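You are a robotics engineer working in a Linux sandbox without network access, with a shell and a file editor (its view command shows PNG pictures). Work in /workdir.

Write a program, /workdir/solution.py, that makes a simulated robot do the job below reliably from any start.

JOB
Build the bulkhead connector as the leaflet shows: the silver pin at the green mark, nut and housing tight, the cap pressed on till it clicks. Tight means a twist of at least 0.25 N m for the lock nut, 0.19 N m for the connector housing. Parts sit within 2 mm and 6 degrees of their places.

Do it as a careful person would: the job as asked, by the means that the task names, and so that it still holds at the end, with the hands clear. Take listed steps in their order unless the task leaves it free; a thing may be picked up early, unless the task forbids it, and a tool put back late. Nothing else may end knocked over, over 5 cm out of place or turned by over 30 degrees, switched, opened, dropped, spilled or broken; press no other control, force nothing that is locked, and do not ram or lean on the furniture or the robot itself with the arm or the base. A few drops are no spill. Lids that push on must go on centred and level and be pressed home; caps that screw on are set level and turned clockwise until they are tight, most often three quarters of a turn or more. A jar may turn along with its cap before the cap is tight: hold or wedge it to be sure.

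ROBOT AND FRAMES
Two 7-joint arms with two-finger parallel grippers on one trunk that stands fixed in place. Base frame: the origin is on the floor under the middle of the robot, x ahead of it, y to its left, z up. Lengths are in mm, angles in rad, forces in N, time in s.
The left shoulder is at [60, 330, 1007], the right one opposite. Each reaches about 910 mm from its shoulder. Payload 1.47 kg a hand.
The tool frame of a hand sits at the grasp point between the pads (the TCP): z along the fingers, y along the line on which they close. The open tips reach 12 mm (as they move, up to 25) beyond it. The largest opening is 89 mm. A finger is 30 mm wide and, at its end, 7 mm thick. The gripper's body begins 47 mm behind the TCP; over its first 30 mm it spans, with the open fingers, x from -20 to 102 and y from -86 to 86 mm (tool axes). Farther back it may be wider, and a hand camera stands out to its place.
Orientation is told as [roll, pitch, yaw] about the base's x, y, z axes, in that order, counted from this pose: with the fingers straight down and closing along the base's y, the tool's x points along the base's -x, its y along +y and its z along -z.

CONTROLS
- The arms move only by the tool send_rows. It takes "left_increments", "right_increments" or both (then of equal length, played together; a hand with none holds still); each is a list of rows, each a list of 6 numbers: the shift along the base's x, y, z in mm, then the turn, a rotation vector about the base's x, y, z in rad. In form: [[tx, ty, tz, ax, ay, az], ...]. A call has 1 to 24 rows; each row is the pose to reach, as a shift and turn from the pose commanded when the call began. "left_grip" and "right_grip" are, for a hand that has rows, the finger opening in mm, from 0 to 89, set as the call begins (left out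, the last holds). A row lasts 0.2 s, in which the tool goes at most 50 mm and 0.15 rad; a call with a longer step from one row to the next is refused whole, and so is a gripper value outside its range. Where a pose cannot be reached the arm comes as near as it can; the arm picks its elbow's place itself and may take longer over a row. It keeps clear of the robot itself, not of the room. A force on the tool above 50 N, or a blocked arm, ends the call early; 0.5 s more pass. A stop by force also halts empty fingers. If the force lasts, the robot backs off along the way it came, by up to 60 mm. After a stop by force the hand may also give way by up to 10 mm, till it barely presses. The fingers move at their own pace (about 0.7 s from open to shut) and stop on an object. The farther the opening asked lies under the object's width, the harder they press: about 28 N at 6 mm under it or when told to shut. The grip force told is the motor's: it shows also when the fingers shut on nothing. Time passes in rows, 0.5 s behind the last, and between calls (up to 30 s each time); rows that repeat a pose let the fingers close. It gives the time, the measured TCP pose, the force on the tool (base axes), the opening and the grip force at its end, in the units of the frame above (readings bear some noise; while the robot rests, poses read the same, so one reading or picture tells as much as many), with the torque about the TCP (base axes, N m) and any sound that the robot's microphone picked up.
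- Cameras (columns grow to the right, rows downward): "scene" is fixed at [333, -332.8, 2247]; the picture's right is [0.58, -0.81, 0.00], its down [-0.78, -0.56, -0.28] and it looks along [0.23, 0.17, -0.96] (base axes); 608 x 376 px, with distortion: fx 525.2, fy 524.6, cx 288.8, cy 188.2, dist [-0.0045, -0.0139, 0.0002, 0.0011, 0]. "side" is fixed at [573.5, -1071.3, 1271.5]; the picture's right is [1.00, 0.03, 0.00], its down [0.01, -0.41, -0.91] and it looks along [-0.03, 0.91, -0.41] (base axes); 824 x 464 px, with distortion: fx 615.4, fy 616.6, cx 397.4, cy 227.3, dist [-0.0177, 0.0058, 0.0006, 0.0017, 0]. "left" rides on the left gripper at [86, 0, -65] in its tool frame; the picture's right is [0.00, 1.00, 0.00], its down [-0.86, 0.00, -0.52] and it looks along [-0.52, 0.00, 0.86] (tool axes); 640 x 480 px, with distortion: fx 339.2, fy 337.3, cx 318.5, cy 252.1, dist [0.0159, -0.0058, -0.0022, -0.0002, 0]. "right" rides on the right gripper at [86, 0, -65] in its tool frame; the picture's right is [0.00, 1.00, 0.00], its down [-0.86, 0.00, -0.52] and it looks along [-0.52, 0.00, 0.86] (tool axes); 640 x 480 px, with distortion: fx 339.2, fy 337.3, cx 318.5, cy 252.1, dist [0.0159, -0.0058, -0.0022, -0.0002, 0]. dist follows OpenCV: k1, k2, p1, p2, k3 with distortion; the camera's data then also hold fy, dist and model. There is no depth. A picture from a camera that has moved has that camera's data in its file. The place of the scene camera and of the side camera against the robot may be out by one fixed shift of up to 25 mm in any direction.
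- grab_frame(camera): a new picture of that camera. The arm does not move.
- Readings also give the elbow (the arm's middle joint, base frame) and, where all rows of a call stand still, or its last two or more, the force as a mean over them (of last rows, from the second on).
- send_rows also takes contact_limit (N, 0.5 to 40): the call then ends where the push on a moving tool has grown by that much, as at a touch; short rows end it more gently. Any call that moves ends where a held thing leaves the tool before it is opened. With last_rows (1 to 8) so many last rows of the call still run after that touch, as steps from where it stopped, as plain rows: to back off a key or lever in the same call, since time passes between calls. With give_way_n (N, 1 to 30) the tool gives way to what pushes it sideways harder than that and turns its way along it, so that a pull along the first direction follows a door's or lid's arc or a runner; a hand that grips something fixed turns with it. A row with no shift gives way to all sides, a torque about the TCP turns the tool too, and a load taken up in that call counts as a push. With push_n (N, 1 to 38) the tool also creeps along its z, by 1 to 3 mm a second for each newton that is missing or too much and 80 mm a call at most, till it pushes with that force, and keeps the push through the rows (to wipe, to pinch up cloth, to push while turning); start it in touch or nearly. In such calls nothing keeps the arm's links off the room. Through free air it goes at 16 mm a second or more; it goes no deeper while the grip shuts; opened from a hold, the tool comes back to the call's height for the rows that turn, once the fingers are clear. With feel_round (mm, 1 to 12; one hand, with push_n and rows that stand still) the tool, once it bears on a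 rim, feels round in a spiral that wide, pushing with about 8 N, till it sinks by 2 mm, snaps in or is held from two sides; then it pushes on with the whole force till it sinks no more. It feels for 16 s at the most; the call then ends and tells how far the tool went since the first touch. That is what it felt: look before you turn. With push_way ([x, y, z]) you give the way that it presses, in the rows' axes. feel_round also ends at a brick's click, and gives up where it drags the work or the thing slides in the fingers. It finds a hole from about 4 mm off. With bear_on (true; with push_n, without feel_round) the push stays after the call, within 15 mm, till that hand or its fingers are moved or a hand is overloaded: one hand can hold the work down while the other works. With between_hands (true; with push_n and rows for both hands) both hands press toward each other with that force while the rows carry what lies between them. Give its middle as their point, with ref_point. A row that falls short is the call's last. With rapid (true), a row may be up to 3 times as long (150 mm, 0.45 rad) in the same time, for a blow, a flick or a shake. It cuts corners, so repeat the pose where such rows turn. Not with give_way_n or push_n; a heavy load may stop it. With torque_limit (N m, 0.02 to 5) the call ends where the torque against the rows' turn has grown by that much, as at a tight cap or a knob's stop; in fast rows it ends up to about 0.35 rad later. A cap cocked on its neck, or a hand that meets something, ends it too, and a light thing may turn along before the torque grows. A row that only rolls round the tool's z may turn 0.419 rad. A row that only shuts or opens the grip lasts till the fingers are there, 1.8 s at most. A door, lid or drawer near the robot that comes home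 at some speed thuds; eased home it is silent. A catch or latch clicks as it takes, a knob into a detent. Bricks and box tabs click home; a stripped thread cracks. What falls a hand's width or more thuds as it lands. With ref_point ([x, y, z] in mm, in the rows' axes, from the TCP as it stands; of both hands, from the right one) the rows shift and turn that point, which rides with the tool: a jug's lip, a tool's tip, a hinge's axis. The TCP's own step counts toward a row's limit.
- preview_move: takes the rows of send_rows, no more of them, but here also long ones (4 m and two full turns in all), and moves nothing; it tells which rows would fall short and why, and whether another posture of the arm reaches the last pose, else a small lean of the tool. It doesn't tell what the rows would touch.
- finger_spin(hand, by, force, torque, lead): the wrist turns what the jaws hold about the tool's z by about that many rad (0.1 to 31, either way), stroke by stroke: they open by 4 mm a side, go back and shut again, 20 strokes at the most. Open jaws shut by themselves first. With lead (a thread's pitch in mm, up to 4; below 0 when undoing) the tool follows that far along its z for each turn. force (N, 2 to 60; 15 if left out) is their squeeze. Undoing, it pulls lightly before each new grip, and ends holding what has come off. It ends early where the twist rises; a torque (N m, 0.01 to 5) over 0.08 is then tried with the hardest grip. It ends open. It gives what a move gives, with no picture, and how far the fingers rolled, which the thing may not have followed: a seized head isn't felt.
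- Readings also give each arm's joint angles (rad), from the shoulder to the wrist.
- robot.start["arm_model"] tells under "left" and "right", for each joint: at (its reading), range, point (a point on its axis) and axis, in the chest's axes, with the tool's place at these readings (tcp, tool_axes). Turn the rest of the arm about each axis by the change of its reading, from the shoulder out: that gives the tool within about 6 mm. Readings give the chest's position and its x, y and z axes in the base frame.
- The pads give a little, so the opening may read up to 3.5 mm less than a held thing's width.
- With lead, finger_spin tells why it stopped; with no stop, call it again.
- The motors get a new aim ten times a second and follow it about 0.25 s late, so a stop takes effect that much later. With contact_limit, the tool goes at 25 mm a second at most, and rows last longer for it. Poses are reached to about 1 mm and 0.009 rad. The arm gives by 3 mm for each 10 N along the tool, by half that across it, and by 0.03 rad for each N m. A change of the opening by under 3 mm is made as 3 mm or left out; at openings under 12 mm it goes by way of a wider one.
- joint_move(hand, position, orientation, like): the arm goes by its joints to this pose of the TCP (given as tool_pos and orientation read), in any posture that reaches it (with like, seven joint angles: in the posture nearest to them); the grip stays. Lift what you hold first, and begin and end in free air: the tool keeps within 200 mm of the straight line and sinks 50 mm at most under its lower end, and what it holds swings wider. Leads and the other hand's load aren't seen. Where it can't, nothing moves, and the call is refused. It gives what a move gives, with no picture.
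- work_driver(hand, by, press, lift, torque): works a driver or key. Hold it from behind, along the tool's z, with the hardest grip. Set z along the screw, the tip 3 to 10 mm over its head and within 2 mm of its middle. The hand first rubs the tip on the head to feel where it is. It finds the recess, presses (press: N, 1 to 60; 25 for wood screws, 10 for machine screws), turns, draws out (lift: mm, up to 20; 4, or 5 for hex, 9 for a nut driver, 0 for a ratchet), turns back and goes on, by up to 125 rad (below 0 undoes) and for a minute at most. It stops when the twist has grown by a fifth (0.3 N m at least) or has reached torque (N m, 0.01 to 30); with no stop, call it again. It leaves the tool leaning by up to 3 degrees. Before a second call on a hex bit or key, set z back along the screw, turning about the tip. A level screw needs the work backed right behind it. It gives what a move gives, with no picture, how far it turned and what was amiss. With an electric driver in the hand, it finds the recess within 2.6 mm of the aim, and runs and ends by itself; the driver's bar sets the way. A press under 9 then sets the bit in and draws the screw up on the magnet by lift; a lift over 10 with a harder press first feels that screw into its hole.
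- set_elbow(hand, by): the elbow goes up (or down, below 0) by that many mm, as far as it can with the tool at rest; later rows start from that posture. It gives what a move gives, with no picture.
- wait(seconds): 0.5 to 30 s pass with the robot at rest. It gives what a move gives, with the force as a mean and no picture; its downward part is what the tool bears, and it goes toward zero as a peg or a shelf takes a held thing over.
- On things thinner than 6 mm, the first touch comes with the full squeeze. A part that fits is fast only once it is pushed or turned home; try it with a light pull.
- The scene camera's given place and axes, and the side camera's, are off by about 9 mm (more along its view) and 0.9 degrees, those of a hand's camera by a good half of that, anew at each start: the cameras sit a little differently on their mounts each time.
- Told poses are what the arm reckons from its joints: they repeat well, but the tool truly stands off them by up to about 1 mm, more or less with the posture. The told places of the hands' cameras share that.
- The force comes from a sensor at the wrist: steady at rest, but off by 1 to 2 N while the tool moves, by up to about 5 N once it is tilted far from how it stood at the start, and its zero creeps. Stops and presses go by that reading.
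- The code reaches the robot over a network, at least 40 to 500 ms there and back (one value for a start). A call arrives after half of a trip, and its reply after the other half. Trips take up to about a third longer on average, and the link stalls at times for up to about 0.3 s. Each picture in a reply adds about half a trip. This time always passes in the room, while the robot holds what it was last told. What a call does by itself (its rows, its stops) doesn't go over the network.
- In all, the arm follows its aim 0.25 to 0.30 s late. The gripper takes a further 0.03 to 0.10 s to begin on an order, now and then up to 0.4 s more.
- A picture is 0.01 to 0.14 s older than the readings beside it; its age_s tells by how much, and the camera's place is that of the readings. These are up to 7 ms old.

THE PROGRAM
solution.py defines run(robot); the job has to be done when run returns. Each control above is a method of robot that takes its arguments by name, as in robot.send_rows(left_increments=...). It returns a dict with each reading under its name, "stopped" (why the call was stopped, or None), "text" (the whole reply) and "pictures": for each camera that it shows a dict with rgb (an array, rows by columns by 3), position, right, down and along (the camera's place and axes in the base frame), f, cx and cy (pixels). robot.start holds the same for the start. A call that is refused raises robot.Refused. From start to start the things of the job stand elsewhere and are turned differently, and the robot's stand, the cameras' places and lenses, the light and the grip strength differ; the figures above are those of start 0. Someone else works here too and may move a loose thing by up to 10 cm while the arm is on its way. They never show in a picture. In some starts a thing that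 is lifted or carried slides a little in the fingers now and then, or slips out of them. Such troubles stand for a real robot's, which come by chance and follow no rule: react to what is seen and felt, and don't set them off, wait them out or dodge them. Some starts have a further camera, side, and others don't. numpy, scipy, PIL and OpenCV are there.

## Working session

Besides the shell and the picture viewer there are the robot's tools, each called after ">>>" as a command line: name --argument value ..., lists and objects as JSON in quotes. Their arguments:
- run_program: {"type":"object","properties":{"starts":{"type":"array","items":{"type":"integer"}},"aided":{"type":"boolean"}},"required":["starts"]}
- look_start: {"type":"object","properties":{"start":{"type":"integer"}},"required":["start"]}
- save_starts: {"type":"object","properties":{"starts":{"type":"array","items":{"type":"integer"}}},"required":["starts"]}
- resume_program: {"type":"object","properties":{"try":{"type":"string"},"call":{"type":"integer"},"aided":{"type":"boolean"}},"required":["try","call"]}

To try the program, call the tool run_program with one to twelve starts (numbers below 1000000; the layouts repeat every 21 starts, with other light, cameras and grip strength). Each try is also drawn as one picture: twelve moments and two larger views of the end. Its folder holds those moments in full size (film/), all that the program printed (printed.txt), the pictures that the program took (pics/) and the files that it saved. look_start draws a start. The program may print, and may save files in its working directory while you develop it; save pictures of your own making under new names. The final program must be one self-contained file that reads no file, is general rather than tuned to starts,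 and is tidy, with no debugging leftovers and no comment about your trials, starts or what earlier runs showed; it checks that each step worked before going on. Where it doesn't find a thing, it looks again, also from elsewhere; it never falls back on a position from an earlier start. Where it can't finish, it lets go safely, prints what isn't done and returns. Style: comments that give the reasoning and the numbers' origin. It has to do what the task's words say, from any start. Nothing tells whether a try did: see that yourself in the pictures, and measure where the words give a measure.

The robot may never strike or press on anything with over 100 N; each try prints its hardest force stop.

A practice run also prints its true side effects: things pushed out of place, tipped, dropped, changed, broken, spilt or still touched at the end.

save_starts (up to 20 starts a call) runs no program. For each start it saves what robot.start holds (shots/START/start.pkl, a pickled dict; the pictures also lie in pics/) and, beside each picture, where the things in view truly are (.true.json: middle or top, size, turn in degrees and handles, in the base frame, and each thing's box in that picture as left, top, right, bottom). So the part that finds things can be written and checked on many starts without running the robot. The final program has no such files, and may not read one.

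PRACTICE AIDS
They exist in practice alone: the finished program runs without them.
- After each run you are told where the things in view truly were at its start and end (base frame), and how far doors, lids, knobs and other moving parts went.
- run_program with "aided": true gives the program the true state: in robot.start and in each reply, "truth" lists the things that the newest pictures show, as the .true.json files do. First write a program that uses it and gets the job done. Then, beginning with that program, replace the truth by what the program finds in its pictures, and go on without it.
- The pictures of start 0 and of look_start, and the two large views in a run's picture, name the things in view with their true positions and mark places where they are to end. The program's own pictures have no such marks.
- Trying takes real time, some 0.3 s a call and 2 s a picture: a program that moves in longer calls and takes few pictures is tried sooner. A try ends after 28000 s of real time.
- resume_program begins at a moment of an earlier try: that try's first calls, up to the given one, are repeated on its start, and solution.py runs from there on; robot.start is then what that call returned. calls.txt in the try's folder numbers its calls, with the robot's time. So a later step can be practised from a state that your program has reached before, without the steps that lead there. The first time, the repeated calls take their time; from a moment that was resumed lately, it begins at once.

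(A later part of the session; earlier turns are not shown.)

```bash
cd /workdir; cat src/d_things.py src/e_find.py src/e_gone.py
```

```text
# ---------------------------------------------------------------------------------------------
# The things of the job. Sizes and colours were measured in close pictures, heights by touch.
# A thing's frame has its origin in the middle of its underside.
# ---------------------------------------------------------------------------------------------

BENCH = 740.0
BENCH_X, BENCH_Y = (480, 1020), (-660, 620)  # the part of the bench that is searched
PITCH_CIRCLE = 12.4  # radius on which the six pins stand
KEY = -90.0  # heading of the green mark in the fixture's frame when the two key flats meet
THREAD = 2.0  # pitch of the barrel's thread

# The fixture's frame has x pointing away from the barrel's key flat, which faces the robot.
PLATE = Shape((0, 0, 1), 80, [rectangle(44, 44, 23.6), rectangle(32.35, 32.35, 23.6, inward=True)])
FLANGE = Shape((0, 1, 0), 50, [circle(2.0, 24, True, corner[:2])
                               for corner in lattice([-25.8, 25.8], [-25.8, 25.8], [0])])
SLOTS = lattice([-20, 20], [-36, 0, 36], [4])  # where the pins' feet stand in the rack
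RACK_TOP = 29.0
RACK = Shape((1, 0, -0.3), 50,
             [rectangle(38, 54, RACK_TOP)] + [circle(3.7, RACK_TOP, True, slot[:2]) for slot in SLOTS])


def six_holes(radius, height):
    return [circle(radius, height, True, PITCH_CIRCLE * level(a)[:2]) for a in range(0, 360, 60)]


@dataclass(eq=False)
class Part:
    """A loose part. Heights are those of its underside above the bench."""
    name: str
    shape: Shape
    paint: tuple  # colour of its top face
    face: float  # a radius at which the top face shows that colour all round
    bite: float  # how far above its underside the fingers' lowest corner grips it
    mouth: float  # height at which it meets what it goes onto or into
    rest: float  # height at which it then comes to rest
    start: float = 0.0  # height at which it lies ready
    period: float = 0.0  # it fits again when turned by this much; 0 if the turn does not matter
    floor: float = 0.0  # the fingers must stay above this height while they set it in
    pinch: float = 0.0  # thickness of its wall or shaft, if it is held by that
    squeeze: float = 7.0  # how far under its width the fingers are told to shut; 6 gives full force
    slide: float = 0.0  # how far it can slide down between the pads and still be held

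    @property
    def radius(self):
        return max(tube[1] for tube in self.shape.tubes)

    @property
    def height(self):
        return max(tube[3] for tube in self.shape.tubes)

    @property
    def width(self):
        return self.pinch or 2 * self.radius

    def cloud(self):
        """Points all over its outside."""
        return np.vstack([circle(outer, z)[::3, :3] for _, outer, low, high in self.shape.tubes
                          for z in span(low, high, 15)])

    def skin(self):
        """Points close together on its outer wall."""
        return np.vstack([circle(outer, z)[:, :3] for _, outer, low, high in self.shape.tubes
                          for z in span(low + 0.5, high - 0.5, 2.5)])

    def middle(self, pose):
        return pose.apply(self.height / 2 * UP)

    def bottom(self, pose):
        return pose.apply(self.cloud)[:, 2].min()

    def top(self, pose):
        return pose.apply(self.cloud)[:, 2].max()

    def resting(self, spot, axes):
        """The pose with these axes in which it just touches the mat, its middle over a spot."""
        pose = Pose(spot - self.height / 2 * axes[:, 2], axes)
        return pose.shifted((BENCH - self.bottom(pose)) * UP)

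    def upended(self, pose):
        return pose @ Pose(self.height * UP, np.diag([1.0, -1.0, -1.0]))


def pin_shape(length):
    """The flat end of a pin and the cone on its collar mirror the ceiling light."""
    return Shape((0.5, 0.5, 0), 90, [circle(1.7, length)],
                 [(0, 2.75, 0, 47), (0, 4.3, 47, 49), (0, 2.75, 49, length - 1)])


GASKET = Part("gasket", Shape((-0.5, -0.5, 0), 60, [], [(25, 29.1, 0, 4)]),
              (29, 34, 40), 27, bite=0.3, mouth=45, rest=24, start=14, floor=45.5, pinch=4)
NUT = Part("lock nut", Shape((1, 0, -0.3), 35, [circle(25.3, 9, True)], [(0, 28.6, 0, 9)]),
           (108, 121, 138), 27, bite=1.5, mouth=45, rest=36)
LOWER = Part("lower insert", Shape((0, 1, 0), 80, six_holes(3.0, 30), [(0, 21.1, 0, 31)], flat=18.5),
             (218, 233, 236), 4, bite=18, mouth=45, rest=24, period=360, floor=46)
EARTH = Part("silver pin", pin_shape(86),
             (150, 160, 180), 0, bite=55, mouth=55, rest=7, floor=95, pinch=5.5, slide=22)
GOLD = [replace(EARTH, name="gold pin", shape=pin_shape(83), paint=(115, 92, 38)) for _ in range(5)]
SEAL = Part("seal disc", Shape((1, 0, -0.6), 100, six_holes(4.5, 9), [(0, 20.75, 0, 9)]),
            (205, 112, 45), 4, bite=1.5, mouth=93, rest=55, period=60, squeeze=5.5)
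UPPER = Part("upper insert", Shape((-0.5, -0.5, 1), 60, six_holes(3.25, 14),
                                   [(0, 20.8, 0, 10), (0, 17.3, 10, 14)]),
             (47, 93, 212), 4, bite=1.5, mouth=93, rest=64, period=60)
HOUSING = Part("housing", Shape((0.5, 0.5, -0.7), 40, [circle(23.85, 60), circle(21.7, 60, True)],
                                [(0, 27.9, 0, 36), (0, 23.7, 36, 60)]),
               (92, 105, 76), 22.7, bite=15, mouth=93, rest=44, slide=22)
RING = Part("coding ring", Shape((1, -1, 0), 90, [circle(24.15, 10, True)], [(0, 27.6, 0, 10)]),
            (150, 49, 55), 25.8, bite=1.5, mouth=98, rest=74)
CAP = Part("cap", Shape((0.5, 0.5, -1), 120, [], [(0, 27.55, 0, 15)]),
           (210, 210, 62), 15, bite=2.5, mouth=98, rest=89)
PINS = (EARTH, *GOLD)
LOOSE = (GASKET, NUT, LOWER, SEAL, UPPER, HOUSING, RING, CAP)
WHITE_PLATE = (195, 203, 215)
GREY_RACK = (165, 175, 182)
GREENNESS = (-0.5, 1, -0.5)


# ---------------------------------------------------------------------------------------------
# Finding things in a picture
# ---------------------------------------------------------------------------------------------

def likeness(colours, paint):
    """From 0 to 1: how near colours come to a paint, in hue strictly and in brightness loosely."""
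    paint, total = np.array(paint, float), colours.sum(axis=-1, keepdims=True) + 1.0
    hue = paint / paint.sum()
    allowed = 0.045 + 0.3 * np.linalg.norm(hue - 1 / 3)  # strong colours vary more
    off_hue = np.linalg.norm(colours / total - hue, axis=-1) / allowed
    off_light = np.log(total[..., 0] / paint.sum()) / (11 * allowed)
    return np.exp(-off_hue ** 2 - off_light ** 4)


def painted(view, points, paint):
    """The mean likeness to a paint of those points that the picture shows."""
    shown = points[view.shows(points)]
    return likeness(view.colours(shown), paint).mean() if len(shown) else 0.0


def likely_places(view, height, paint, on, off, count=4, cell=2.0):
    """Places where the picture, laid onto a level plane, has the paint at the points on and not at off."""
    xs, ys = span(*BENCH_X, cell), span(*BENCH_Y, cell)
    grid = np.stack(np.meshgrid(xs, ys, [height], indexing="ij"), -1)[:, :, 0]
    shown, colours = view.shows(grid), view.colours(grid)
    reach = int(np.abs(off[:, :2]).max() / cell) + 2
    kernel = np.zeros((2 * reach + 1,) * 2, np.float32)
    for points, weight in ((on, 1.0), (off, -1.0)):
        np.add.at(kernel, tuple(np.round(points[:, :2] / cell).astype(int).T + reach), weight / len(points))
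    score = cv2.filter2D((likeness(colours, paint) * shown).astype(np.float32), -1, kernel)
    # Things lie on the mat, unlike their pictures on the leaflet.
    mat = (likeness(colours, MAT) * shown).astype(np.float32)
    window = (2 * reach + 25,) * 2
    score *= cv2.blur(mat, window) > 0.2 * cv2.blur(shown.astype(np.float32), window)
    peaks = (score == ndimage.maximum_filter(score, 25)) & (score > 0.08)
    return grid[peaks][np.argsort(-score[peaks])[:count]]


def around(pose, reach, step, turns=(0,)):
    """The pose itself first, then level shifts and turns of it."""
    shifts = lattice(span(-reach, reach, step), span(-reach, reach, step), [0])
    return [pose] + [Pose(pose.at + shift, axes) for axes in [spin(turn) @ pose.axes for turn in turns]
                     for shift in shifts]


def find_block(view, shape, paint, on, off):
    """The fixture's plate or the rack: both are bolted down roughly square to the bench."""
    found = []
    for place in likely_places(view, BENCH + on[0, 2], paint, on, off):
        pose = Pose(np.r_[place[:2], BENCH])
        pose = best_pose(view, shape, around(pose, 9, 3, range(-24, 25, 4)), width=3)
        pose, support = fit([view], shape, pose, (3, 3, 8, 0.5, 0.5, 3))
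        if support > 0.6 and view.shows(pose.apply(on)).all():
            found.append((support, pose))
    return max(found, key=lambda item: item[0], default=(0, None))


def find_plate(view):
    return find_block(view, PLATE, WHITE_PLATE, rectangle(38, 38, 23.6)[:, :3],
                      np.vstack([rectangle(50, 50, 23.6), rectangle(27, 27, 23.6)])[:, :3])


def find_rack(view):
    return find_block(view, RACK, GREY_RACK, rectangle(33, 49, RACK_TOP)[:, :3], rectangle(46, 74, RACK_TOP)[:, :3])


def with_mark(view, pose):
    """The lower insert's pose turned by whole holes so that x points to its green mark, or None."""
    poses = [Pose(pose.at, pose.axes @ spin(turn)) for turn in range(0, 360, 60)]
    mark = lattice([16.5, 18], span(-5, 5, 1), [LOWER.height])
    green = np.array([view.colours(p.apply(mark)).mean(axis=0) @ GREENNESS for p in poses])
    second, most = np.sort(green - np.median(green))[-2:]
    return poses[np.argmax(green)] if most > max(15, 2 * second) else None


def face_points(part, beyond=0.0):
    return circle(part.face + beyond, part.height)[:, :3]


def check_part(view, part, pose, reach):
    """The part's true pose if it lies within reach of this one, and how well it shows there."""
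    turns = range(-30, 30, 6) if part.period else (0,)
    for step in (max(reach / 8, 1.5), 1.5):
        pose = best_pose(view, part.shape, around(pose, reach, step, turns), width=0.8 * step)
        reach = step
    if part is LOWER:
        pose = with_mark(view, pose)
        if pose is None:
            return 0.0, None
    pose, support = fit([view], part.shape, pose, (3, 3, 0.01, 0.01, 0.01, 5 if part.period else 0.01))
    face = pose.apply(face_points(part))
    if support < 0.4 or view.shows(face).mean() < 0.7 or painted(view, face, part.paint) < 0.25:
        return 0.0, None
    return support * view.shows(face).mean(), pose


def find_part(view, part, height, allowed=lambda place: True):
    """The best sighting of a part that lies at this height, anywhere in the picture."""
    beyond = part.radius + 6 - part.face
    on = face_points(part) if part.face > 10 else np.vstack([face_points(part), face_points(part, 14)])
    found = [check_part(view, part, Pose(np.r_[place[:2], height]), 8 + 0.3 * part.height)
             for place in likely_places(view, height + part.height, part.paint, on, face_points(part, beyond))
             if allowed(place)]
    return max(found, key=lambda item: item[0], default=(0, None))


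def pin_in(view, mouth):
    """The name of the pin that stands in the hole at this place, or None: an empty hole is black."""
    disc = mouth + circle(1.5, 0)[:, :3]
    if painted(view, disc, GOLD[0].paint) > 0.35:
        return GOLD[0].name
    return EARTH.name if np.median(view.colours(disc)) > 65 else None


# ---------------------------------------------------------------------------------------------
# Finding a part that has fallen, however it has come to lie
# ---------------------------------------------------------------------------------------------

def hue_of(colours):
    return colours / (np.sum(colours, axis=-1, keepdims=True) + 1.0)


class Evidence:
    """What a view tells about a part: for each pixel 1 if it seems to show there, -1 if not, else 0.

    It shows where the colour suits it and, given an earlier view from the same place, has changed.
    Beyond the mat and around the doubtful points other things may have that colour or explain the change."""

    def __init__(self, view, part, doubtful, before=None):
        rgb = cv2.GaussianBlur(view.rgb, (0, 0), 0.6)
        off_part, off_mat = (np.linalg.norm(hue_of(rgb) - hue_of(np.array(paint)), axis=-1)
                             for paint in (part.paint, MAT))
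        suits = np.clip((np.minimum(2 * off_mat, 0.16) - off_part) / 0.04, -1, 1)
        if part is GASKET:  # black has no hue to speak of
            suits = np.clip((70 - rgb.max(axis=-1)) / 12, -1, 1)
        if part is NUT:  # it mirrors the mat
            suits = np.maximum(suits, 0.1 * np.sign(0.05 - off_mat))
        shows = suits if before is None else np.minimum(suits, self._changed(view, rgb, before))
        doubt = np.ones(rgb.shape[:2], np.uint8)
        mat = cv2.findNonZero(cv2.erode((likeness(rgb, MAT) > 0.5).astype(np.uint8), np.ones((7, 7))))
        if mat is not None:
            cv2.fillConvexPoly(doubt, cv2.convexHull(mat), 0)
        doubtful = doubtful[view.inside(view.project(doubtful))]
        for pixel, depth in zip(view.project(doubtful), view.camera.inverse().apply(doubtful)[:, 2]):
            cv2.circle(doubt, tuple(pixel.astype(int)), int(5 * view.lens[0, 0] / max(depth, 50)), 1, -1)
        self.view = view
        self.inside = (np.where(doubt, np.minimum(suits, 0), shows) * view.free).astype(np.float32)
        # Edges, as complex numbers at twice their angle so that their sign does not matter.
        down, right = np.gradient(np.log(rgb + 30), axis=(0, 1))
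        grain = ((right + 1j * down) ** 2).sum(axis=-1)
        grain *= np.where(doubt, 1, cv2.dilate(shows, np.ones((7, 7))) > 0) * view.free / (np.abs(grain) + 0.1 ** 2)
        self.grain = np.dstack([grain.real, grain.imag]).astype(np.float32)

    @staticmethod
    def _changed(view, rgb, before):
        corners = view.camera.at * [1, 1, 0] + lattice([-150, 150], [-150, 150], [BENCH + 10])
        warp = cv2.getPerspectiveTransform(*(v.project(corners).astype(np.float32) for v in (before, view)))
        old = cv2.warpPerspective(cv2.GaussianBlur(before.rgb, (0, 0), 0.6), warp, tuple(view.size))
        near = np.ones((3, 3))  # the two pictures agree to a pixel
        ratio = np.maximum((rgb + 20) / (cv2.dilate(old, near) + 20), (cv2.erode(old, near) + 20) / (rgb + 20))
        return np.clip((ratio.max(axis=-1) - 1.15) / 0.07, -1, 1)

    def read(self, image, points, blur=0.5):
        image = cv2.GaussianBlur(image, (0, 0), blur)
        image[[0, -1]] = image[:, [0, -1]] = 0  # what lies outside the picture tells nothing
        return self.view.sample(image, self.view.project(points))

    def outlined(self, points, tangents, blur=0.7):
        """From -1 to 1: how far the picture's edges run along these tangents rather than across."""
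        along = unit(self.view.project(points + tangents) - self.view.project(points)) @ [1, 1j]
        return -np.real((self.read(self.grain, points, blur) @ [1, -1j]) * along ** 2).mean(axis=-1)


def find_fallen(evidence, part, near=None):
    """In how many views a part shows at its likeliest pose, and that pose; anywhere, or near a place.

    A crowd of chance poses is improved by chance steps of shrinking size, keeping the best."""
    chance = np.random.default_rng(0)
    rims = [circle(radius, z) for *radii, low, high in part.shape.tubes for radius in radii if radius
            for z in (low, high)]
    rims = chance.permutation(np.vstack([*rims, *(() if part.period else part.shape.marks)]))[:120]
    skin, edge = (points - part.height / 2 * UP for points in (chance.permutation(part.skin)[:120], rims[:, :3]))
    places = (lattice(span(*BENCH_X, 5), span(*BENCH_Y, 5), BENCH + span(3, 63, 10)) if near is None
              else near + lattice(*[span(-45, 45, 3)] * 3))
    places = places[np.argsort(-sum(each.read(np.maximum(each.inside, 0), places) for each in evidence))[:300]]
    turns = Rotation.from_quat(chance.normal(size=(4000, 4)))
    middles = chance.choice(places, 4000) - turns.apply(chance.choice(skin, 4000))
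    for spread in np.geomspace(10, 0.4, 30):
        axes = turns.as_matrix().transpose(0, 2, 1)
        walls, edges = middles[:, None] + skin @ axes, middles[:, None] + edge @ axes
        scores = -0.05 * np.maximum(BENCH - walls[..., 2].min(axis=1), 0)
        if near is not None:
            scores -= 0.05 * np.maximum(np.linalg.norm(middles - near, axis=1) - 30, 0)
        for each in evidence:
            # While the steps are large, a miss must cost little, or thin parts would never be met.
            score = each.read(np.maximum(each.inside, -0.4 / spread), walls, 0.5 + spread / 4).mean(axis=1)
            if part in PINS:  # seen end on, it would fit into any speck
                score *= np.linalg.norm(np.cross(turns.apply(UP), unit(middles - each.view.camera.at)), axis=1)
            else:
                score += (1 + spread / 3) * each.outlined(edges, rims[:, 6:] @ axes, 0.5 + spread / 2)
            scores += score
        parents = np.tile(np.argsort(-scores)[:40], 12)
        steps = spread * chance.normal(size=(len(parents), 6)) * chance.uniform(size=(len(parents), 1))
        steps[:40] = 0
        middles = middles[parents] + steps[:, :3]
        turns = Rotation.from_rotvec(steps[:, 3:] / np.hypot(part.radius, part.height / 2)) * turns[parents]
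    pose = Pose(middles[0] - turns[0].apply(part.height / 2 * UP), turns[0].as_matrix())
    return sum(each.read(each.inside, pose.apply(part.skin)).mean()
               + (part not in PINS) * each.outlined(pose.apply(rims[:, :3]), rims[:, 6:] @ pose.axes.T)
               for each in evidence), pose


def right_way_up(evidence, part, pose):
    """Of a pose and its reverse, the one that has the green mark, the collar or the wide end in place."""
    def cue(pose):
        if part is LOWER:
            face = pose.apply(circle(17, part.height)[:, :3])
            return max(np.sort(each.view.colours(face) @ GREENNESS)[-3] for each in evidence)
        _, radius, low, _ = max(part.shape.tubes, key=lambda tube: tube[1])
        rings = pose.apply([circle(radius, low + z)[:, :3] for z in span(-3, 5, 1)])
        return sum(each.read(each.inside, rings) for each in evidence).mean(axis=1).max() + 2 * pose.axes[2, 2]

    return max(pose, part.upended(pose), key=cue)
```

```bash
cd /workdir; cat src/f_arm.py src/g_plan.py
```

```text
# ---------------------------------------------------------------------------------------------
# One arm
# ---------------------------------------------------------------------------------------------

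class Stuck(Exception):
    """The job cannot go on."""


class Missed(Exception):
    """This attempt at a part has failed and the hand is empty: look again and start over."""


# Lengths taken from the robot's arm model: shoulder to elbow, elbow to wrist, the wrist's
# sideways offset and from there to the TCP; the forearm's own axis is 12.75 degrees steeper.
UPPER_ARM, FOREARM, WRIST_OFFSET, HAND_LENGTH, FOREARM_BEND = 297.7, 351.2, 76.0, 246.0, 12.75
ROLL = 120.0  # the wrist rolls 150 degrees either way from pointing the camera outward
EASY_POSTURE = [0, 0.35, 0, 1.6, 0, 1.0, 0]  # elbow up, wrist in the middle of its ranges
READ_AXES = np.diag([-1.0, 1.0, -1.0])  # the tool's axes at the orientation reading 0, 0, 0


class Arm:
    def __init__(self, robot, side):
        self.robot, self.side = robot, side
        self.sign = 1 if side == "left" else -1
        self.shoulder = np.array([60.0, 330.0 * self.sign, 1007.0])
        # So far out that the upper arm leans forward as it does at work; through the upright it may flip.
        self.parking = Pose(np.array([650.0, 470.0 * self.sign, 980.0]), hand_axes(0, 10))
        self.mount = CAMERA
        self.held = None  # (part, its pose in the tool frame)
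        self.heard_snap = False
        self._note(robot.start)

    def _note(self, reply):
        self.reply = reply
        axes = Rotation.from_euler("xyz", reply[self.side + "_orientation"]).as_matrix() @ READ_AXES
        self.tool = Pose(np.array(reply[self.side + "_tool_pos"], float), axes)
        self.opening = reply[self.side + "_grip_width"]
        self.grip_force = reply[self.side + "_grip_force"]
        self.force = np.array(reply[self.side + "_ft_force"])
        self.twist = reply[self.side + "_moment"][2]  # positive while it resists a clockwise turn
        self.joints = reply[self.side + "_joint angles"]
        self.heard_snap |= "snap" in reply["text"]

    @property
    def gripping(self):
        """Whether something is between the fingers; quite shut, they show a force all the same."""
        return self.grip_force > 2 and self.opening > 2

    @property
    def flipped(self):
        """Shoulder or wrist have gone over into their mirror posture, in which they soon meet a stop."""
        return abs(self.joints[2]) > 1.5 or self.joints[5] < 0.05

    def outward(self, place):
        return heading_of(place - self.shoulder)

    def spare(self, tool):
        """The reach that is left at a pose in mm, or less than 0 if the pose is not to be used."""
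        along = tool.axes[:, 2]
        offset = tool.at - HAND_LENGTH * along - self.shoulder
        wrist = offset - WRIST_OFFSET * unit(offset - (offset @ along) * along)
        reach = np.linalg.norm(wrist)
        if not 250 < reach < UPPER_ARM + FOREARM or tool.at[1] * self.sign < -200:
            return -1.0
        # If the upper arm passes the upright, at 80 degrees in this triangle, the shoulder drifts round.
        rise = np.arcsin(wrist[2] / reach)
        if rise + np.arccos((UPPER_ARM ** 2 + reach ** 2 - FOREARM ** 2) / (2 * UPPER_ARM * reach)) > np.radians(80):
            return -1.0
        # If the hand comes in line with the forearm, the wrist flips over and loses its reach.
        bend = np.arccos((FOREARM ** 2 + reach ** 2 - UPPER_ARM ** 2) / (2 * FOREARM * reach))
        slope = rise - bend - np.radians(FOREARM_BEND)
        forearm = np.cos(slope) * level(heading_of(wrist)) + np.sin(slope) * UP
        if forearm @ along > np.cos(np.radians(20)) or along[2] > forearm[2] and tool.axes[2, 0] > 0:
            return -1.0
        if abs(wrap(tool.yaw - self.outward(tool.at))) > ROLL + 1 or abs(tool.yaw) > 165:
            return -1.0
        return UPPER_ARM + FOREARM - reach

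    def outlook(self, place, distance, turn=0.0, lean=31.0):
        """A pose in reach from which the camera aims at a place, as near the turn and lean as may be."""
        for share, change in itertools.product((1, 0.75, 0.5), sorted(range(-24, 25, 3), key=abs)):
            axes = hand_axes(self.outward(place) + share * turn, lean + change)
            tool = Pose(place - axes @ self.mount.apply(distance * UP), axes)
            if self.spare(tool) > 20:
                return tool
        return None

    def look(self):
        picture = self.robot.grab_frame(camera=self.side)["pictures"][self.side]
        return View(picture, self)

    def follow(self, poses, opening=None, **options):
        """Go through these poses, one a row. True unless a limit stopped the arm."""
        if opening is not None:
            options[self.side + "_grip"] = float(np.clip(opening, 0, WIDE_OPEN))
        start = self.tool
        for first in range(0, len(poses), 22):
            batch = poses[first:first + 22]
            options[self.side + "_increments"] = [
                np.r_[pose.at - start.at, rotvec(pose.axes @ start.axes.T)].tolist() for pose in batch]
            self._note(self.robot.send_rows(**options))
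            if self.reply["stopped"]:
                return False
            start = batch[-1]
        return True

    def glide(self, *goals, opening=None):
        """Straight moves through free air that ease in and out, so that no corner is cut."""
        poses, start = [], self.tool
        for goal in goals:
            turn = abs(goal.yaw - start.yaw) + np.degrees(np.linalg.norm(start.swing_to(goal)))
            # The middle row is 1.6 times the mean, and must stay under 50 mm and 0.15 rad.
            rows = int(max(start.distance_to(goal) / 28, turn / 4.8, 1.5 * np.cbrt(start.distance_to(goal)))) + 1
            poses += [start.toward(goal, (1 - np.cos(np.pi * row / rows)) / 2) for row in range(1, rows + 1)]
            start = goal
        return self.follow(poses + [start], opening) and self.tool.distance_to(start) < 6

    def lower(self, goal, limit, step=1.5):
        """Creep straight down onto a pose. True if it got there, False if it touched something."""
        heights = span(0, max(self.tool.at[2] - goal.at[2], 0.1), step)[-2::-1]
        return self.follow([goal.shifted(height * UP) for height in heights], contact_limit=limit)

    def rise(self, height):
        return self.glide(self.tool.shifted(height * UP))

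    def grip(self, opening):
        self.follow([self.tool], opening)

    def unwind(self):
        """From high up, go to the parking place by the joints, which takes them away from their stops."""
        orientation = Rotation.from_matrix(self.parking.axes @ READ_AXES).as_euler("xyz")
        for _ in range(2):
            try:
                return self._note(self.robot.joint_move(hand=self.side, position=self.parking.at.tolist(),
                                                        orientation=orientation.tolist(), like=EASY_POSTURE))
            except self.robot.Refused:  # folded up, the arm has more ways to choose from
                self.glide(self.parking.shifted(-210 * level(self.outward(self.parking.at))))
        self.glide(self.parking)


# ---------------------------------------------------------------------------------------------
# Keeping clear of things, and choosing how to take them
# ---------------------------------------------------------------------------------------------

ON_ITS_SIDE = 50.0  # from this tilt on, a part is taken as one that lies


def lies_flat(pose):
    """The tilt of a propped part is not seen well enough to aim its far end at a hole."""
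    return abs(pose.tilt - 90) < 7


def block(pose, half_x, half_y, radius, top):
    """Something in the way: an upright box with rounded corners on the bench, as one row of numbers."""
    return np.r_[pose.at[:2], level(pose.yaw)[:2], half_x, half_y, radius, top]


def block_of(part, pose):
    axis = pose.axes[:, 2]
    return block(Pose(part.middle(pose), spin(heading_of(axis))), part.height / 2 * np.hypot(*axis[:2]), 0,
                 part.radius, part.top(pose))


def gaps(points, blocks):
    """For each point and block: how far the point lies beside it, and how far above its top."""
    x, y, cos, sin, half_x, half_y, radius, top = blocks.T
    dx, dy = points[:, :1] - x, points[:, 1:2] - y
    out_x, out_y = np.abs(dx * cos + dy * sin) - half_x, np.abs(dy * cos - dx * sin) - half_y
    return np.sqrt(np.maximum(out_x, 0) ** 2 + np.maximum(out_y, 0) ** 2) - radius, points[:, 2:] - top


def clearance(points, blocks):
    beside, above = np.maximum(gaps(points, blocks), 0)
    return np.sqrt(np.min(beside ** 2 + above ** 2, initial=np.inf))


def lift_needed(points, blocks, margin):
    """How far these points must rise to pass over everything by the margin."""
    beside, above = gaps(points, blocks)
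    return margin - np.min(above[beside < margin], initial=points[:, 2].min() - BENCH)


def filling(blocks):
    """Points all through the blocks."""
    grid = lattice(span(*BENCH_X, 4), span(*BENCH_Y, 4), [BENCH])
    beside, above = gaps(grid, blocks)
    heights = np.max(-above, axis=1, where=beside < 1, initial=-1)
    return np.vstack([grid[heights >= z] + z * UP for z in span(0, heights.max(), 8)])


@dataclass
class Grasp:
    """A way to hold a part, how awkward it is, and the pose in which the part is to arrive."""
    arm: Arm
    part: Part
    source: Pose  # the part as the fingers shut on it
    hold: Pose  # the tool in the part's frame
    gap: float  # between each open finger and the part
    cost: float
    target: Pose = None

    @property
    def opening(self):
        return round(self.part.width + 2 * self.gap)

    @property
    def lowest(self):
        """How far the hand stays above the part's underside once that stands upright."""
        return self.hold.apply(hand_points(round(self.part.width)))[:, 2].min()

    def crowding(self, pose, blocks):
        """What it costs to have the open hand near other things. The fingertips may land on low ones."""
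        hand = (pose @ self.hold).apply(hand_points(self.opening))
        low = hand[:, 2].min() + 3
        near = blocks[(blocks[:, -1] > low) & (np.linalg.norm(blocks[:, :2] - pose.at[:2], axis=1) < 350)]
        room = clearance(hand[hand[:, 2] < BENCH + 110], near)
        return (max(9 - room, 0) / 3) ** 2 if room > 1.5 and low > BENCH else np.inf


def pinching(part, place, cover, heading, lean):
    """The tool's pose when the fingers, shut on a part, reach down to this place.

    Leaning fingers reach lowest with one corner. That goes just behind the place, so that
    the pads cover about two thirds as much of what lies above it as upright ones would."""
    axes = hand_axes(heading, lean)
    behind = np.clip(0.35 * cover / np.tan(np.radians(lean)), -13, 13)
    corner = place - behind * level(heading)
    return Pose(corner - axes @ [-np.copysign(PAD, lean), 0, tip_reach(part.width)], axes)


def end_holds(arm, part, source):
    """Ways to take a part that stands, if only roughly, on one end."""
    upright = source.tilt < 1
    downhill = 5 if upright else heading_of(source.axes.T @ -UP)
    for lean, turn in itertools.product((6, 12, 19, 25, 31, 38, 45, 52, 57), range(-180, 180, 10 if upright else 15)):
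        heading = downhill + turn
        askew = source.tilt * np.sin(np.radians(turn))  # a propped part is best taken by its level diameter
        if abs(askew) > 25 or part is LOWER and upright and abs(wrap(heading, 180)) < 33:
            continue  # a pad that lands on or beside the key flat would turn it in the fingers
        if part is GASKET and lean < 19:
            continue  # only the corner of a finger fits into its curve
        # The gasket would fold if squeezed across, so it is pinched by its wall.
        for wall in (0,) if part is not GASKET else (arm.sign,) if upright else (1, -1):
            place = part.bite * UP + wall * part.face * level(heading + 90)
            hold = pinching(part, place, part.height - part.bite, heading, lean)
            yield Grasp(arm, part, source, hold, 0, ((lean - 19) / 11) ** 2 + (askew / 10) ** 2)


def side_holds(arm, part, source):
    """Ways to take a part that lies on its side: across its axis, with the fingers down to below it."""
    axis = source.axes[:, 2]
    across = unit(np.cross(UP, axis))
    side = source.inverse() @ Pose(source.at, np.column_stack([axis, across, np.cross(axis, across)]))
    # A pin is taken beside its collar, best by the head, which the collar lifts off the mat.
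    waists = (74, 29, 16) if part in PINS else (0.45 * part.height,)
    for (rank, along), heading, lean, skew in itertools.product(
            enumerate(waists), (0, 180), (-30, -19, 6, 19, 31, 38, 45, 52), (0, 25, -25, 45, -45)):
        cost = rank + ((lean - 10) / 30) ** 2 + (skew / 20) ** 2
        if part in PINS:  # pads that come at it askew swing it into line
            swung = nudged(source, np.array([0, 0, 0, 0, 0, skew]), pivot=along * UP) if skew else source
            hold = side @ pinching(part, [along, 0, -part.width / 2], 0.75 * part.width, heading, lean)
            yield Grasp(arm, part, swung, hold, 16 * np.tan(np.radians(abs(skew))), cost)
        else:  # a thick part leaves room to lean the hand round its axis instead
            depth, rolled = 9 - abs(skew) / 9, Pose(np.zeros(3), rot([np.radians(0.6 * skew), 0, 0]))
            hold = side @ rolled @ pinching(part, [along, 0, -depth], 1.5 * depth, heading, lean)
            yield Grasp(arm, part, source, hold, 0, cost)


def strain(arm, tool):
    """What it costs to work at a pose: little with reach to spare and the wrist near its middle."""
    spare = min(arm.spare(tool), arm.spare(tool.shifted(70 * UP)))
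    if spare < 1:
        return np.inf
    aside = wrap(tool.yaw - arm.outward(tool.at))
    return (aside / 70) ** 2 + (max(45 - spare, 0) / 15) ** 2 + max(14 - spare, 0)


def clear_grasps(arms, part, source, blocks, failed=()):
    """All ways to take a part as it lies without touching anything else; failed tool poses are shunned."""
    grasps, holds = [], side_holds if source.tilt > ON_ITS_SIDE else end_holds
    for way in itertools.chain(*(holds(arm, part, source) for arm in arms)):
        tool = way.source @ way.hold
        way.cost += strain(way.arm, tool)
        if way.cost == np.inf or way.gap and clearance(way.source.apply(part.skin), blocks) <= 0:
            continue
        way.cost += 3 * sum(tool.distance_to(bad) < 8 and tool.angle_to(bad) < 15 for bad in failed)
        for gap in (4.5,) if part is GASKET else (7.0, 4.0):
            grasp = replace(way, gap=way.gap + gap, cost=way.cost + (7 - gap) / 3)
            grasp.cost += grasp.crowding(grasp.source, blocks)
            grasps += [grasp] * bool(grasp.cost < np.inf)
    return sorted(grasps, key=lambda grasp: grasp.cost)


def drags(arms, part, source, blocks):
    """Ways to draw a part that lies in a tight spot out lengthwise, the shut fingertips on its back."""
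    for way, veer in itertools.product((30, -30, 55, -55), (0, 20, -20)):
        along = np.sign(way) * level(heading_of(source.axes[:, 2]) + veer)
        path = [source.shifted(step * along) for step in span(0, abs(way), 15)]
        nose = np.array([pose.apply(part.height * (way > 0) * UP) for pose in path])
        if clearance(nose, blocks) <= 0 or not 530 < nose[-1, 0] < 850:
            continue
        # Failing a place where it can be gripped, one with more room brings it nearer to that.
        cost = abs(way) / 30 + abs(veer) / 10 + (0 if clear_grasps(arms, part, path[-1], blocks) else
                                                 60 - min(clearance(nose[-1:], blocks), 50))
        for arm, share, heading, lean in itertools.product(arms, (0.1, 0.5, 0.9), range(-160, 161, 20), (8, 19, 35)):
            axes = hand_axes(heading, lean)
            back = source.apply(share * part.height * UP) + part.width / 2 * UP
            hold = source.inverse() @ Pose(back - axes @ [5 - PAD, 0, tip_reach(0)], axes)
            drag = Grasp(arm, part, source, hold, -part.width / 2, cost, path[-1])
            for pose in path:
                drag.cost += strain(arm, pose @ hold) / len(path)
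                drag.cost += drag.crowding(pose, blocks) / len(path) if drag.cost < np.inf else 0
            if drag.cost < np.inf:
                yield drag


def easiest(grasps, target, period, blocks):
    """The grasp that best brings its part to a target, which may be turned by whole periods; or None."""
    best, least = None, np.inf
    for grasp in itertools.takewhile(lambda grasp: grasp.cost < least, grasps):
        heading = (target @ grasp.hold).yaw
        for aside in (0, 40, -40, 75, -75, 110, -110) if period < 360 else (0,):
            turn = grasp.arm.outward(target.at) + aside - heading
            if period:
                turn -= wrap(turn, period)
            elif grasp.part in PINS:  # along or across the pitch circle, so that no miss ends in the next hole
                turn += wrap(target.yaw - heading - turn, 90)
            turned = Pose(target.at, spin(turn) @ target.axes)
            cost = grasp.cost + strain(grasp.arm, turned @ grasp.hold)
            cost += grasp.crowding(turned, blocks) if cost < least else 0
            if cost < least:
                best, least = replace(grasp, target=turned, cost=cost), cost
    return best
```

```bash
cd /workdir; cat src/h_bench.py
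```

```text
# ---------------------------------------------------------------------------------------------
# The bench: what stands where, and moving about above it
# ---------------------------------------------------------------------------------------------

# Places to look down on. The first four cover the bench; the rest show what fingers or tall
# things hid from there.
LOOKOUTS = [(700, 350), (700, 100), (700, -150), (700, -400),
            (620, -480), (800, -280), (600, -230), (820, -30), (580, 20), (800, 230), (600, 260), (680, 470)]
# Views of the plate for calibration: distance, turn, lean, and how far beside it the camera aims.
PLATE_VIEWS = [(230, 0, 25, 90), (215, 70, 22, 0), (225, 0, 4, 0), (215, -70, 22, 0), (230, 0, 25, -90)]
# Views of a fallen part from all sides: turn and lean.
ROUND_VIEWS = [(100, 0), (0, 0), (-100, 0), (0, 40)]


def on_bench(pose):
    """The pose without the tilt and the height that a fit may have given it."""
    return Pose(np.r_[pose.at[:2], BENCH], spin(pose.yaw))


class Bench:
    def __init__(self, robot):
        self.arms = [Arm(robot, side) for side in ("left", "right")]
        self.fixture = self.shell = self.rack = self.stand = None
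        self.lying = {}  # part that is not yet mounted -> its pose
        self.fallen = set()  # those of them that do not stand as they should
        self.first_views, self.first_parts = [], None  # the bench as it was found
        self.built = 45.0  # height of the connector so far

    def nearer_arm(self, place):
        return min(self.arms, key=lambda arm: np.linalg.norm(place - arm.shoulder))

    def furniture(self):
        return np.array([block(self.fixture, 44, 64, 6, BENCH + 24),
                         block(self.rack, 35, 63, 3, BENCH + 6), block(self.rack, 35, 51, 3, BENCH + RACK_TOP),
                         block(self.stand, 34, 48, 3, BENCH + 6), block(self.stand, 34, 14, 3, BENCH + 14)])

    def connector(self):
        return block(self.fixture, 0, 0, 29, BENCH + self.built)[None]

    def blocks(self, but=None, connector=True):
        """Everything in the way, but for one part and, if so wished, the connector."""
        if self.stand is None:  # nothing is known yet: stay above the tallest thing, a pin in the rack
            return block(Pose(np.zeros(3)), 2000, 2000, 0, BENCH + 90)[None]
        return np.vstack([self.furniture(), *[self.connector()] * connector,
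                          *(block_of(part, pose) for part, pose in self.lying.items() if part is not but)])

    def skins(self):
        """Points all over the connector and the loose parts."""
        return np.vstack([filling(self.connector())] + [pose.apply(part.skin) for part, pose in self.lying.items()])

    def free_spots(self, part, near):
        """Places on the mat with room for a part, the handiest first."""
        blocks, inward = self.blocks(but=part), -level(self.nearer_arm(near).outward(near))
        spots = list(lattice(span(580, 740, 20), span(-400, 400, 25), [BENCH]))
        spots.sort(key=lambda spot: np.linalg.norm(spot - near) + spot[0])
        # At the very end of its reach the hand leans so much that it can only bring a part a little nearer.
        nearer = [np.r_[near[:2], BENCH] + step * inward for step in (60, 45, 30) if near[0] > 820]
        room = max(part.radius, part.height / 2) + 22
        return [spot for spot in nearer + spots if clearance(spot[None], blocks) > room][:25]

    def free_slots(self):
        return [slot for slot in self.rack.apply(SLOTS)
                if all(np.linalg.norm(slot - pose.at) > 6 for pose in self.lying.values())]

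    def safe_height(self, arm, tool, opening=0):
        """The lowest height of the TCP at which the hand and what it holds clear everything here."""
        cloud = tool.apply(hand_points(round(max(arm.opening, opening))))
        if arm.held:
            part, held = arm.held
            cloud = np.vstack([cloud, (tool @ held).apply(part.cloud) - part.slide * UP])
        return tool.at[2] + lift_needed(cloud, self.blocks(), 12)

    def travel(self, arm, goal, opening=None):
        """Straight up, across no higher than need be, and straight down to the goal."""
        for other in self.arms:
            if other is not arm and other.tool.distance_to(other.parking) > 20:
                self.park(other)
        for again in range(3):
            way = 1 + arm.tool.distance_to(goal) + 2 * abs(goal.yaw - arm.tool.yaw)
            height = max(self.safe_height(arm, arm.tool.toward(goal, share), opening or 0)
                         for share in span(0, 1, 15 / way))
            risen = arm.tool.at[2] > height - 1 or arm.rise(height - arm.tool.at[2])
            stops = [goal.shifted((height - goal.at[2]) * UP)] if goal.at[2] < height - 1 else []
            arrived = risen and arm.glide(*stops, goal, opening=opening)
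            self.check_hold(arm)
            if arrived and (again or not arm.flipped):
                return
            self.park(arm)  # and start afresh from there
            arm.unwind()
        raise Stuck(f"the {arm.side} arm does not get to {np.round(goal.at)}")

    def park(self, arm):
        height = max(self.safe_height(arm, arm.tool.toward(arm.parking, share)) for share in span(0, 1, 0.04))
        if height > arm.tool.at[2]:
            arm.rise(height - arm.tool.at[2])
        if not arm.glide(arm.parking) or arm.flipped:
            arm.unwind()

    def check_hold(self, arm):
        if arm.held and not arm.gripping:
            part, arm.held = arm.held[0], None
            raise Missed(f"the {part.name} slipped out of the fingers")

    def look_at(self, place, distance, arm=None, turn=0.0, lean=31.0, opening=WIDE_OPEN):
        arm = arm or self.nearer_arm(place)
        tool = arm.outlook(place, distance, turn, lean)
        if tool is None:
            return None
        self.travel(arm, tool.shifted(max(self.safe_height(arm, tool, opening) - tool.at[2], 0) * UP), opening)
        return arm.look()

    def overviews(self, lookouts):
        """Pictures of the bench, each taken only when it is asked for."""
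        for x, y in lookouts:
            place = np.array([x, y, BENCH])
            arm = self.nearer_arm(place)
            view = self.look_at(place, 400, arm, turn=-arm.outward(place))
            if view:
                yield view

    def survey(self):
        """Calibrate both cameras, then find the fixture, the rack with its pins and all loose parts."""
        for arm in self.arms:
            arm.unwind()
        views = list(self.overviews(LOOKOUTS[:4]))
        self.fixture = self.shell = self.best_sighting(find_plate, views, "fixture")
        for arm in self.arms:
            self.calibrate(arm)
        self.rack = self.best_sighting(find_rack, views, "pin rack")
        for part in LOOSE:
            self.lying[part] = self.best_sighting(lambda view: self.find(view, part), views, part.name)
        self.read_rack()
        self.stand = Pose(self.lying[GASKET].at, self.fixture.axes)
        self.first_views, self.first_parts = views[:4], self.skins()

    def best_sighting(self, find, views, name):
        """The best-borne-out find in the pictures; with none, more are taken and added."""
        found = max(map(find, views), key=lambda item: item[0])[1]
        more = self.overviews(LOOKOUTS[len(views):])
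        while found is None:
            views.append(next(more, None))
            if views[-1] is None:
                raise Stuck(f"the {name} is nowhere to be seen")
            found = find(views[-1])[1]
        return found

    def find(self, view, part):
        def off_fixture(place):
            return np.hypot(*(place - self.fixture.at)[:2]) > 45

        support, pose = find_part(view, part, BENCH + part.start, off_fixture)
        if part is GASKET and self.stand and not (pose and pose.distance_to(self.stand) < 20):
            return find_part(view, part, BENCH, off_fixture)  # it has left its stand
        return support, pose

    def calibrate(self, arm):
        """Find how the camera really sits on the hand, from several views of the white plate."""
        traces = []
        for distance, turn, lean, aside in PLATE_VIEWS:
            place = self.fixture.at + 24 * UP + aside * level(arm.outward(self.fixture.at) + 90)
            view = self.look_at(place, distance, arm, turn, lean)
            if view:
                pose = best_pose(view, PLATE, around(self.fixture, 27, 3), width=3)
                pose, support = fit([view], PLATE, pose, (5, 5, 10, 1, 1, 2))
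                traces += [Trace(view, PLATE, pose, 2)] * bool(support > 0.5)
        if len(traces) < 4:
            raise Stuck(f"the {arm.side} camera does not show the fixture clearly")

        def plate(values):
            return nudged(self.fixture, np.r_[values[6:9], 0, 0, values[9]])

        def misses(values):
            arm.mount = nudged(CAMERA, values[:6])
            return np.concatenate([trace.misses(nudged(plate(values), error))
                                   for trace, error in zip(traces, values[10:].reshape(-1, 6))])

        # Unknown are the camera's mount, the plate's place and the arm's own small error at each view.
        slack = np.array([5, 5, 5, 0.5, 0.5, 0.5] + [15, 15, 0.3, 2] + [0.3, 0.3, 0.3, 0.1, 0.1, 0.1] * len(traces))
        self.fixture = on_bench(self.fixture)
        rough = least_squares(lambda scaled: np.r_[misses(scaled * slack), scaled], 0 * slack).x * slack
        values = adjust(misses, slack, rough)
        if np.median(np.abs(misses(values))) > 0.6:
            raise Stuck(f"the {arm.side} camera cannot be calibrated")
        self.fixture = self.shell = on_bench(plate(values))

    def anchor(self, view, arm):
        """Measure fixture and shell anew in this picture, so that the arm's own errors drop out."""
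        clouds = [self.shell.apply(np.vstack([circle(28, z)[:, :3] for z in (24, self.built)]))]
        if arm.held:
            clouds.append((view.tool @ arm.held[1]).apply(arm.held[0].cloud))
        view = view.without(*clouds)
        seat = self.fixture.inverse() @ self.shell
        fixture, support = fit([view], PLATE, self.fixture, (2, 2, 0.3, 0.01, 0.01, 0.7), reaches=(5, 2, 1.5))
        if support > 0.5:
            self.fixture = on_bench(fixture)
        # The shell has a millimetre of play in the fixture.
        shell, support = fit([view], FLANGE, self.fixture @ seat, (0.5, 0.5, 0.01, 0.01, 0.01, 0.7), reaches=(2, 1.5))
        self.shell = on_bench(shell) if support > 0.5 else self.fixture @ seat

    def read_rack(self):
        """Tell the silver pin from the gold ones."""
        for lean in (10, 22, 0):  # seen aslant, each pin shows its length
            view = self.look_at(self.rack.at + 50 * UP, 190, lean=lean)
            if view is None:
                continue
            rack = best_pose(view, RACK, around(on_bench(self.rack), 12, 2), 2)
            rack, support = fit([view], RACK, rack, (3, 3, 0.3, 0.01, 0.01, 2))
            shaft = lattice([0], [0], span(30, 75, 2))
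            gold = np.array([painted(view, rack.apply(slot + shaft), GOLD[0].paint) for slot in SLOTS])
            least, second = np.sort(gold)[:2]
            if support > 0.5 and least < 0.5 * second and second > 0.2:
                self.rack, self.lying[EARTH] = on_bench(rack), Pose(rack.apply(SLOTS[np.argmin(gold)]))
                others = sorted(rack.apply(np.delete(SLOTS, np.argmin(gold), 0)),
                                key=lambda place: np.linalg.norm(place - self.fixture.at))
                self.lying.update(zip(GOLD, map(Pose, others)))
                return
        raise Stuck("the silver pin cannot be told from the gold ones")

    def resight(self, part, view):
        """Where a part is in a last picture from just above, or None if it has been moved."""
        last = self.lying[part]
        if part in PINS:  # it stands where its hole is
            rack, support = fit([view], RACK, self.rack, (2, 2, 0.3, 0.01, 0.01, 1))
            return Pose((rack @ self.rack.inverse() @ last).at, last.axes) if support > 0.4 else last
        pose = check_part(view, part, last, 8)[1]
        if pose is None or pose.distance_to(last) > 6:
            return None
        turn = wrap(pose.yaw - last.yaw, part.period or 360)
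        return Pose(pose.at, spin(turn) @ last.axes) if abs(turn) < 10 else None

    def seek(self, part, last, trust=True):
        """Find a part that has been moved, put down or dropped. True if it is found.

        Mostly it stands upright near where it was last; without trust that is not assumed."""
        self.lying.pop(part, None)
        self.fallen.discard(part)
        glimpse = self.seek_upright(part, [np.clip(last[:2], (600, -520), (820, 480))])
        pose = glimpse if glimpse and trust and self.stands_free(part, glimpse) else self.seek_fallen(part)
        if pose is None:
            glimpse = glimpse or self.seek_upright(part, LOOKOUTS)
            pose = glimpse and part not in PINS and self.look_round(part, glimpse) or glimpse
        if pose:
            self.lying[part] = pose
        return bool(pose)

    def stands_free(self, part, pose):
        """Whether a part can be at this pose; one that seems to be inside the furniture lies on it."""
        return part in PINS or clearance(pose.apply(part.height / 2 * UP + 0.8 * face_points(part) * [1, 1, 0]),
                                         self.furniture()) > 0

    def seek_upright(self, part, lookouts):
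        if part not in PINS:
            return next(filter(None, (self.find(view, part)[1] for view in self.overviews(lookouts))), None)
        view = self.look_at(self.rack.at + RACK_TOP * UP, 200)
        self.rack = on_bench(fit([view], RACK, self.rack, (2, 2, 0.3, 0.01, 0.01, 1))[0])
        return next((Pose(slot) for slot in self.free_slots() if pin_in(view, np.r_[slot[:2], BENCH + RACK_TOP])), None)

    def seek_fallen(self, part):
        """Compare the bench with the first pictures of it, then go round what is new."""
        doubtful, evidence = np.vstack([self.first_parts, self.skins()]), []
        for before in self.first_views:
            self.travel(before.arm, before.tool, WIDE_OPEN)
            evidence.append(Evidence(before.arm.look(), part, doubtful, before))
        shown, pose = find_fallen(evidence, part)
        return self.look_round(part, pose, evidence) if shown > 0.1 else None

    def look_round(self, part, pose, evidence=()):
        """The exact pose of a part that has been glimpsed at this one, from close pictures; or None."""
        doubtful = filling(self.blocks())
        self.lying[part] = pose  # so that the hand keeps clear of it
        views = [self.look_at(part.middle(pose), 190, turn=turn, lean=lean) for turn, lean in ROUND_VIEWS]
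        views = list(filter(None, views))
        del self.lying[part]
        if not views:
            return None
        evidence = [*evidence, *(Evidence(view, part, doubtful) for view in views)]
        shown, pose = find_fallen(evidence, part, near=part.middle(pose))
        if shown < (0.6 if part in PINS else 1.9):  # a pin has no outline to add to its score
            return None
        pose = right_way_up(evidence, part, pose)
        if part not in PINS and pose.tilt < 3 and abs(pose.at[2] - BENCH) < 2.5:
            upright = max((check_part(view, part, on_bench(pose), 4) for view in views), key=lambda item: item[0])[1]
            if upright:
                return upright
        self.fallen.add(part)
        return pose
```

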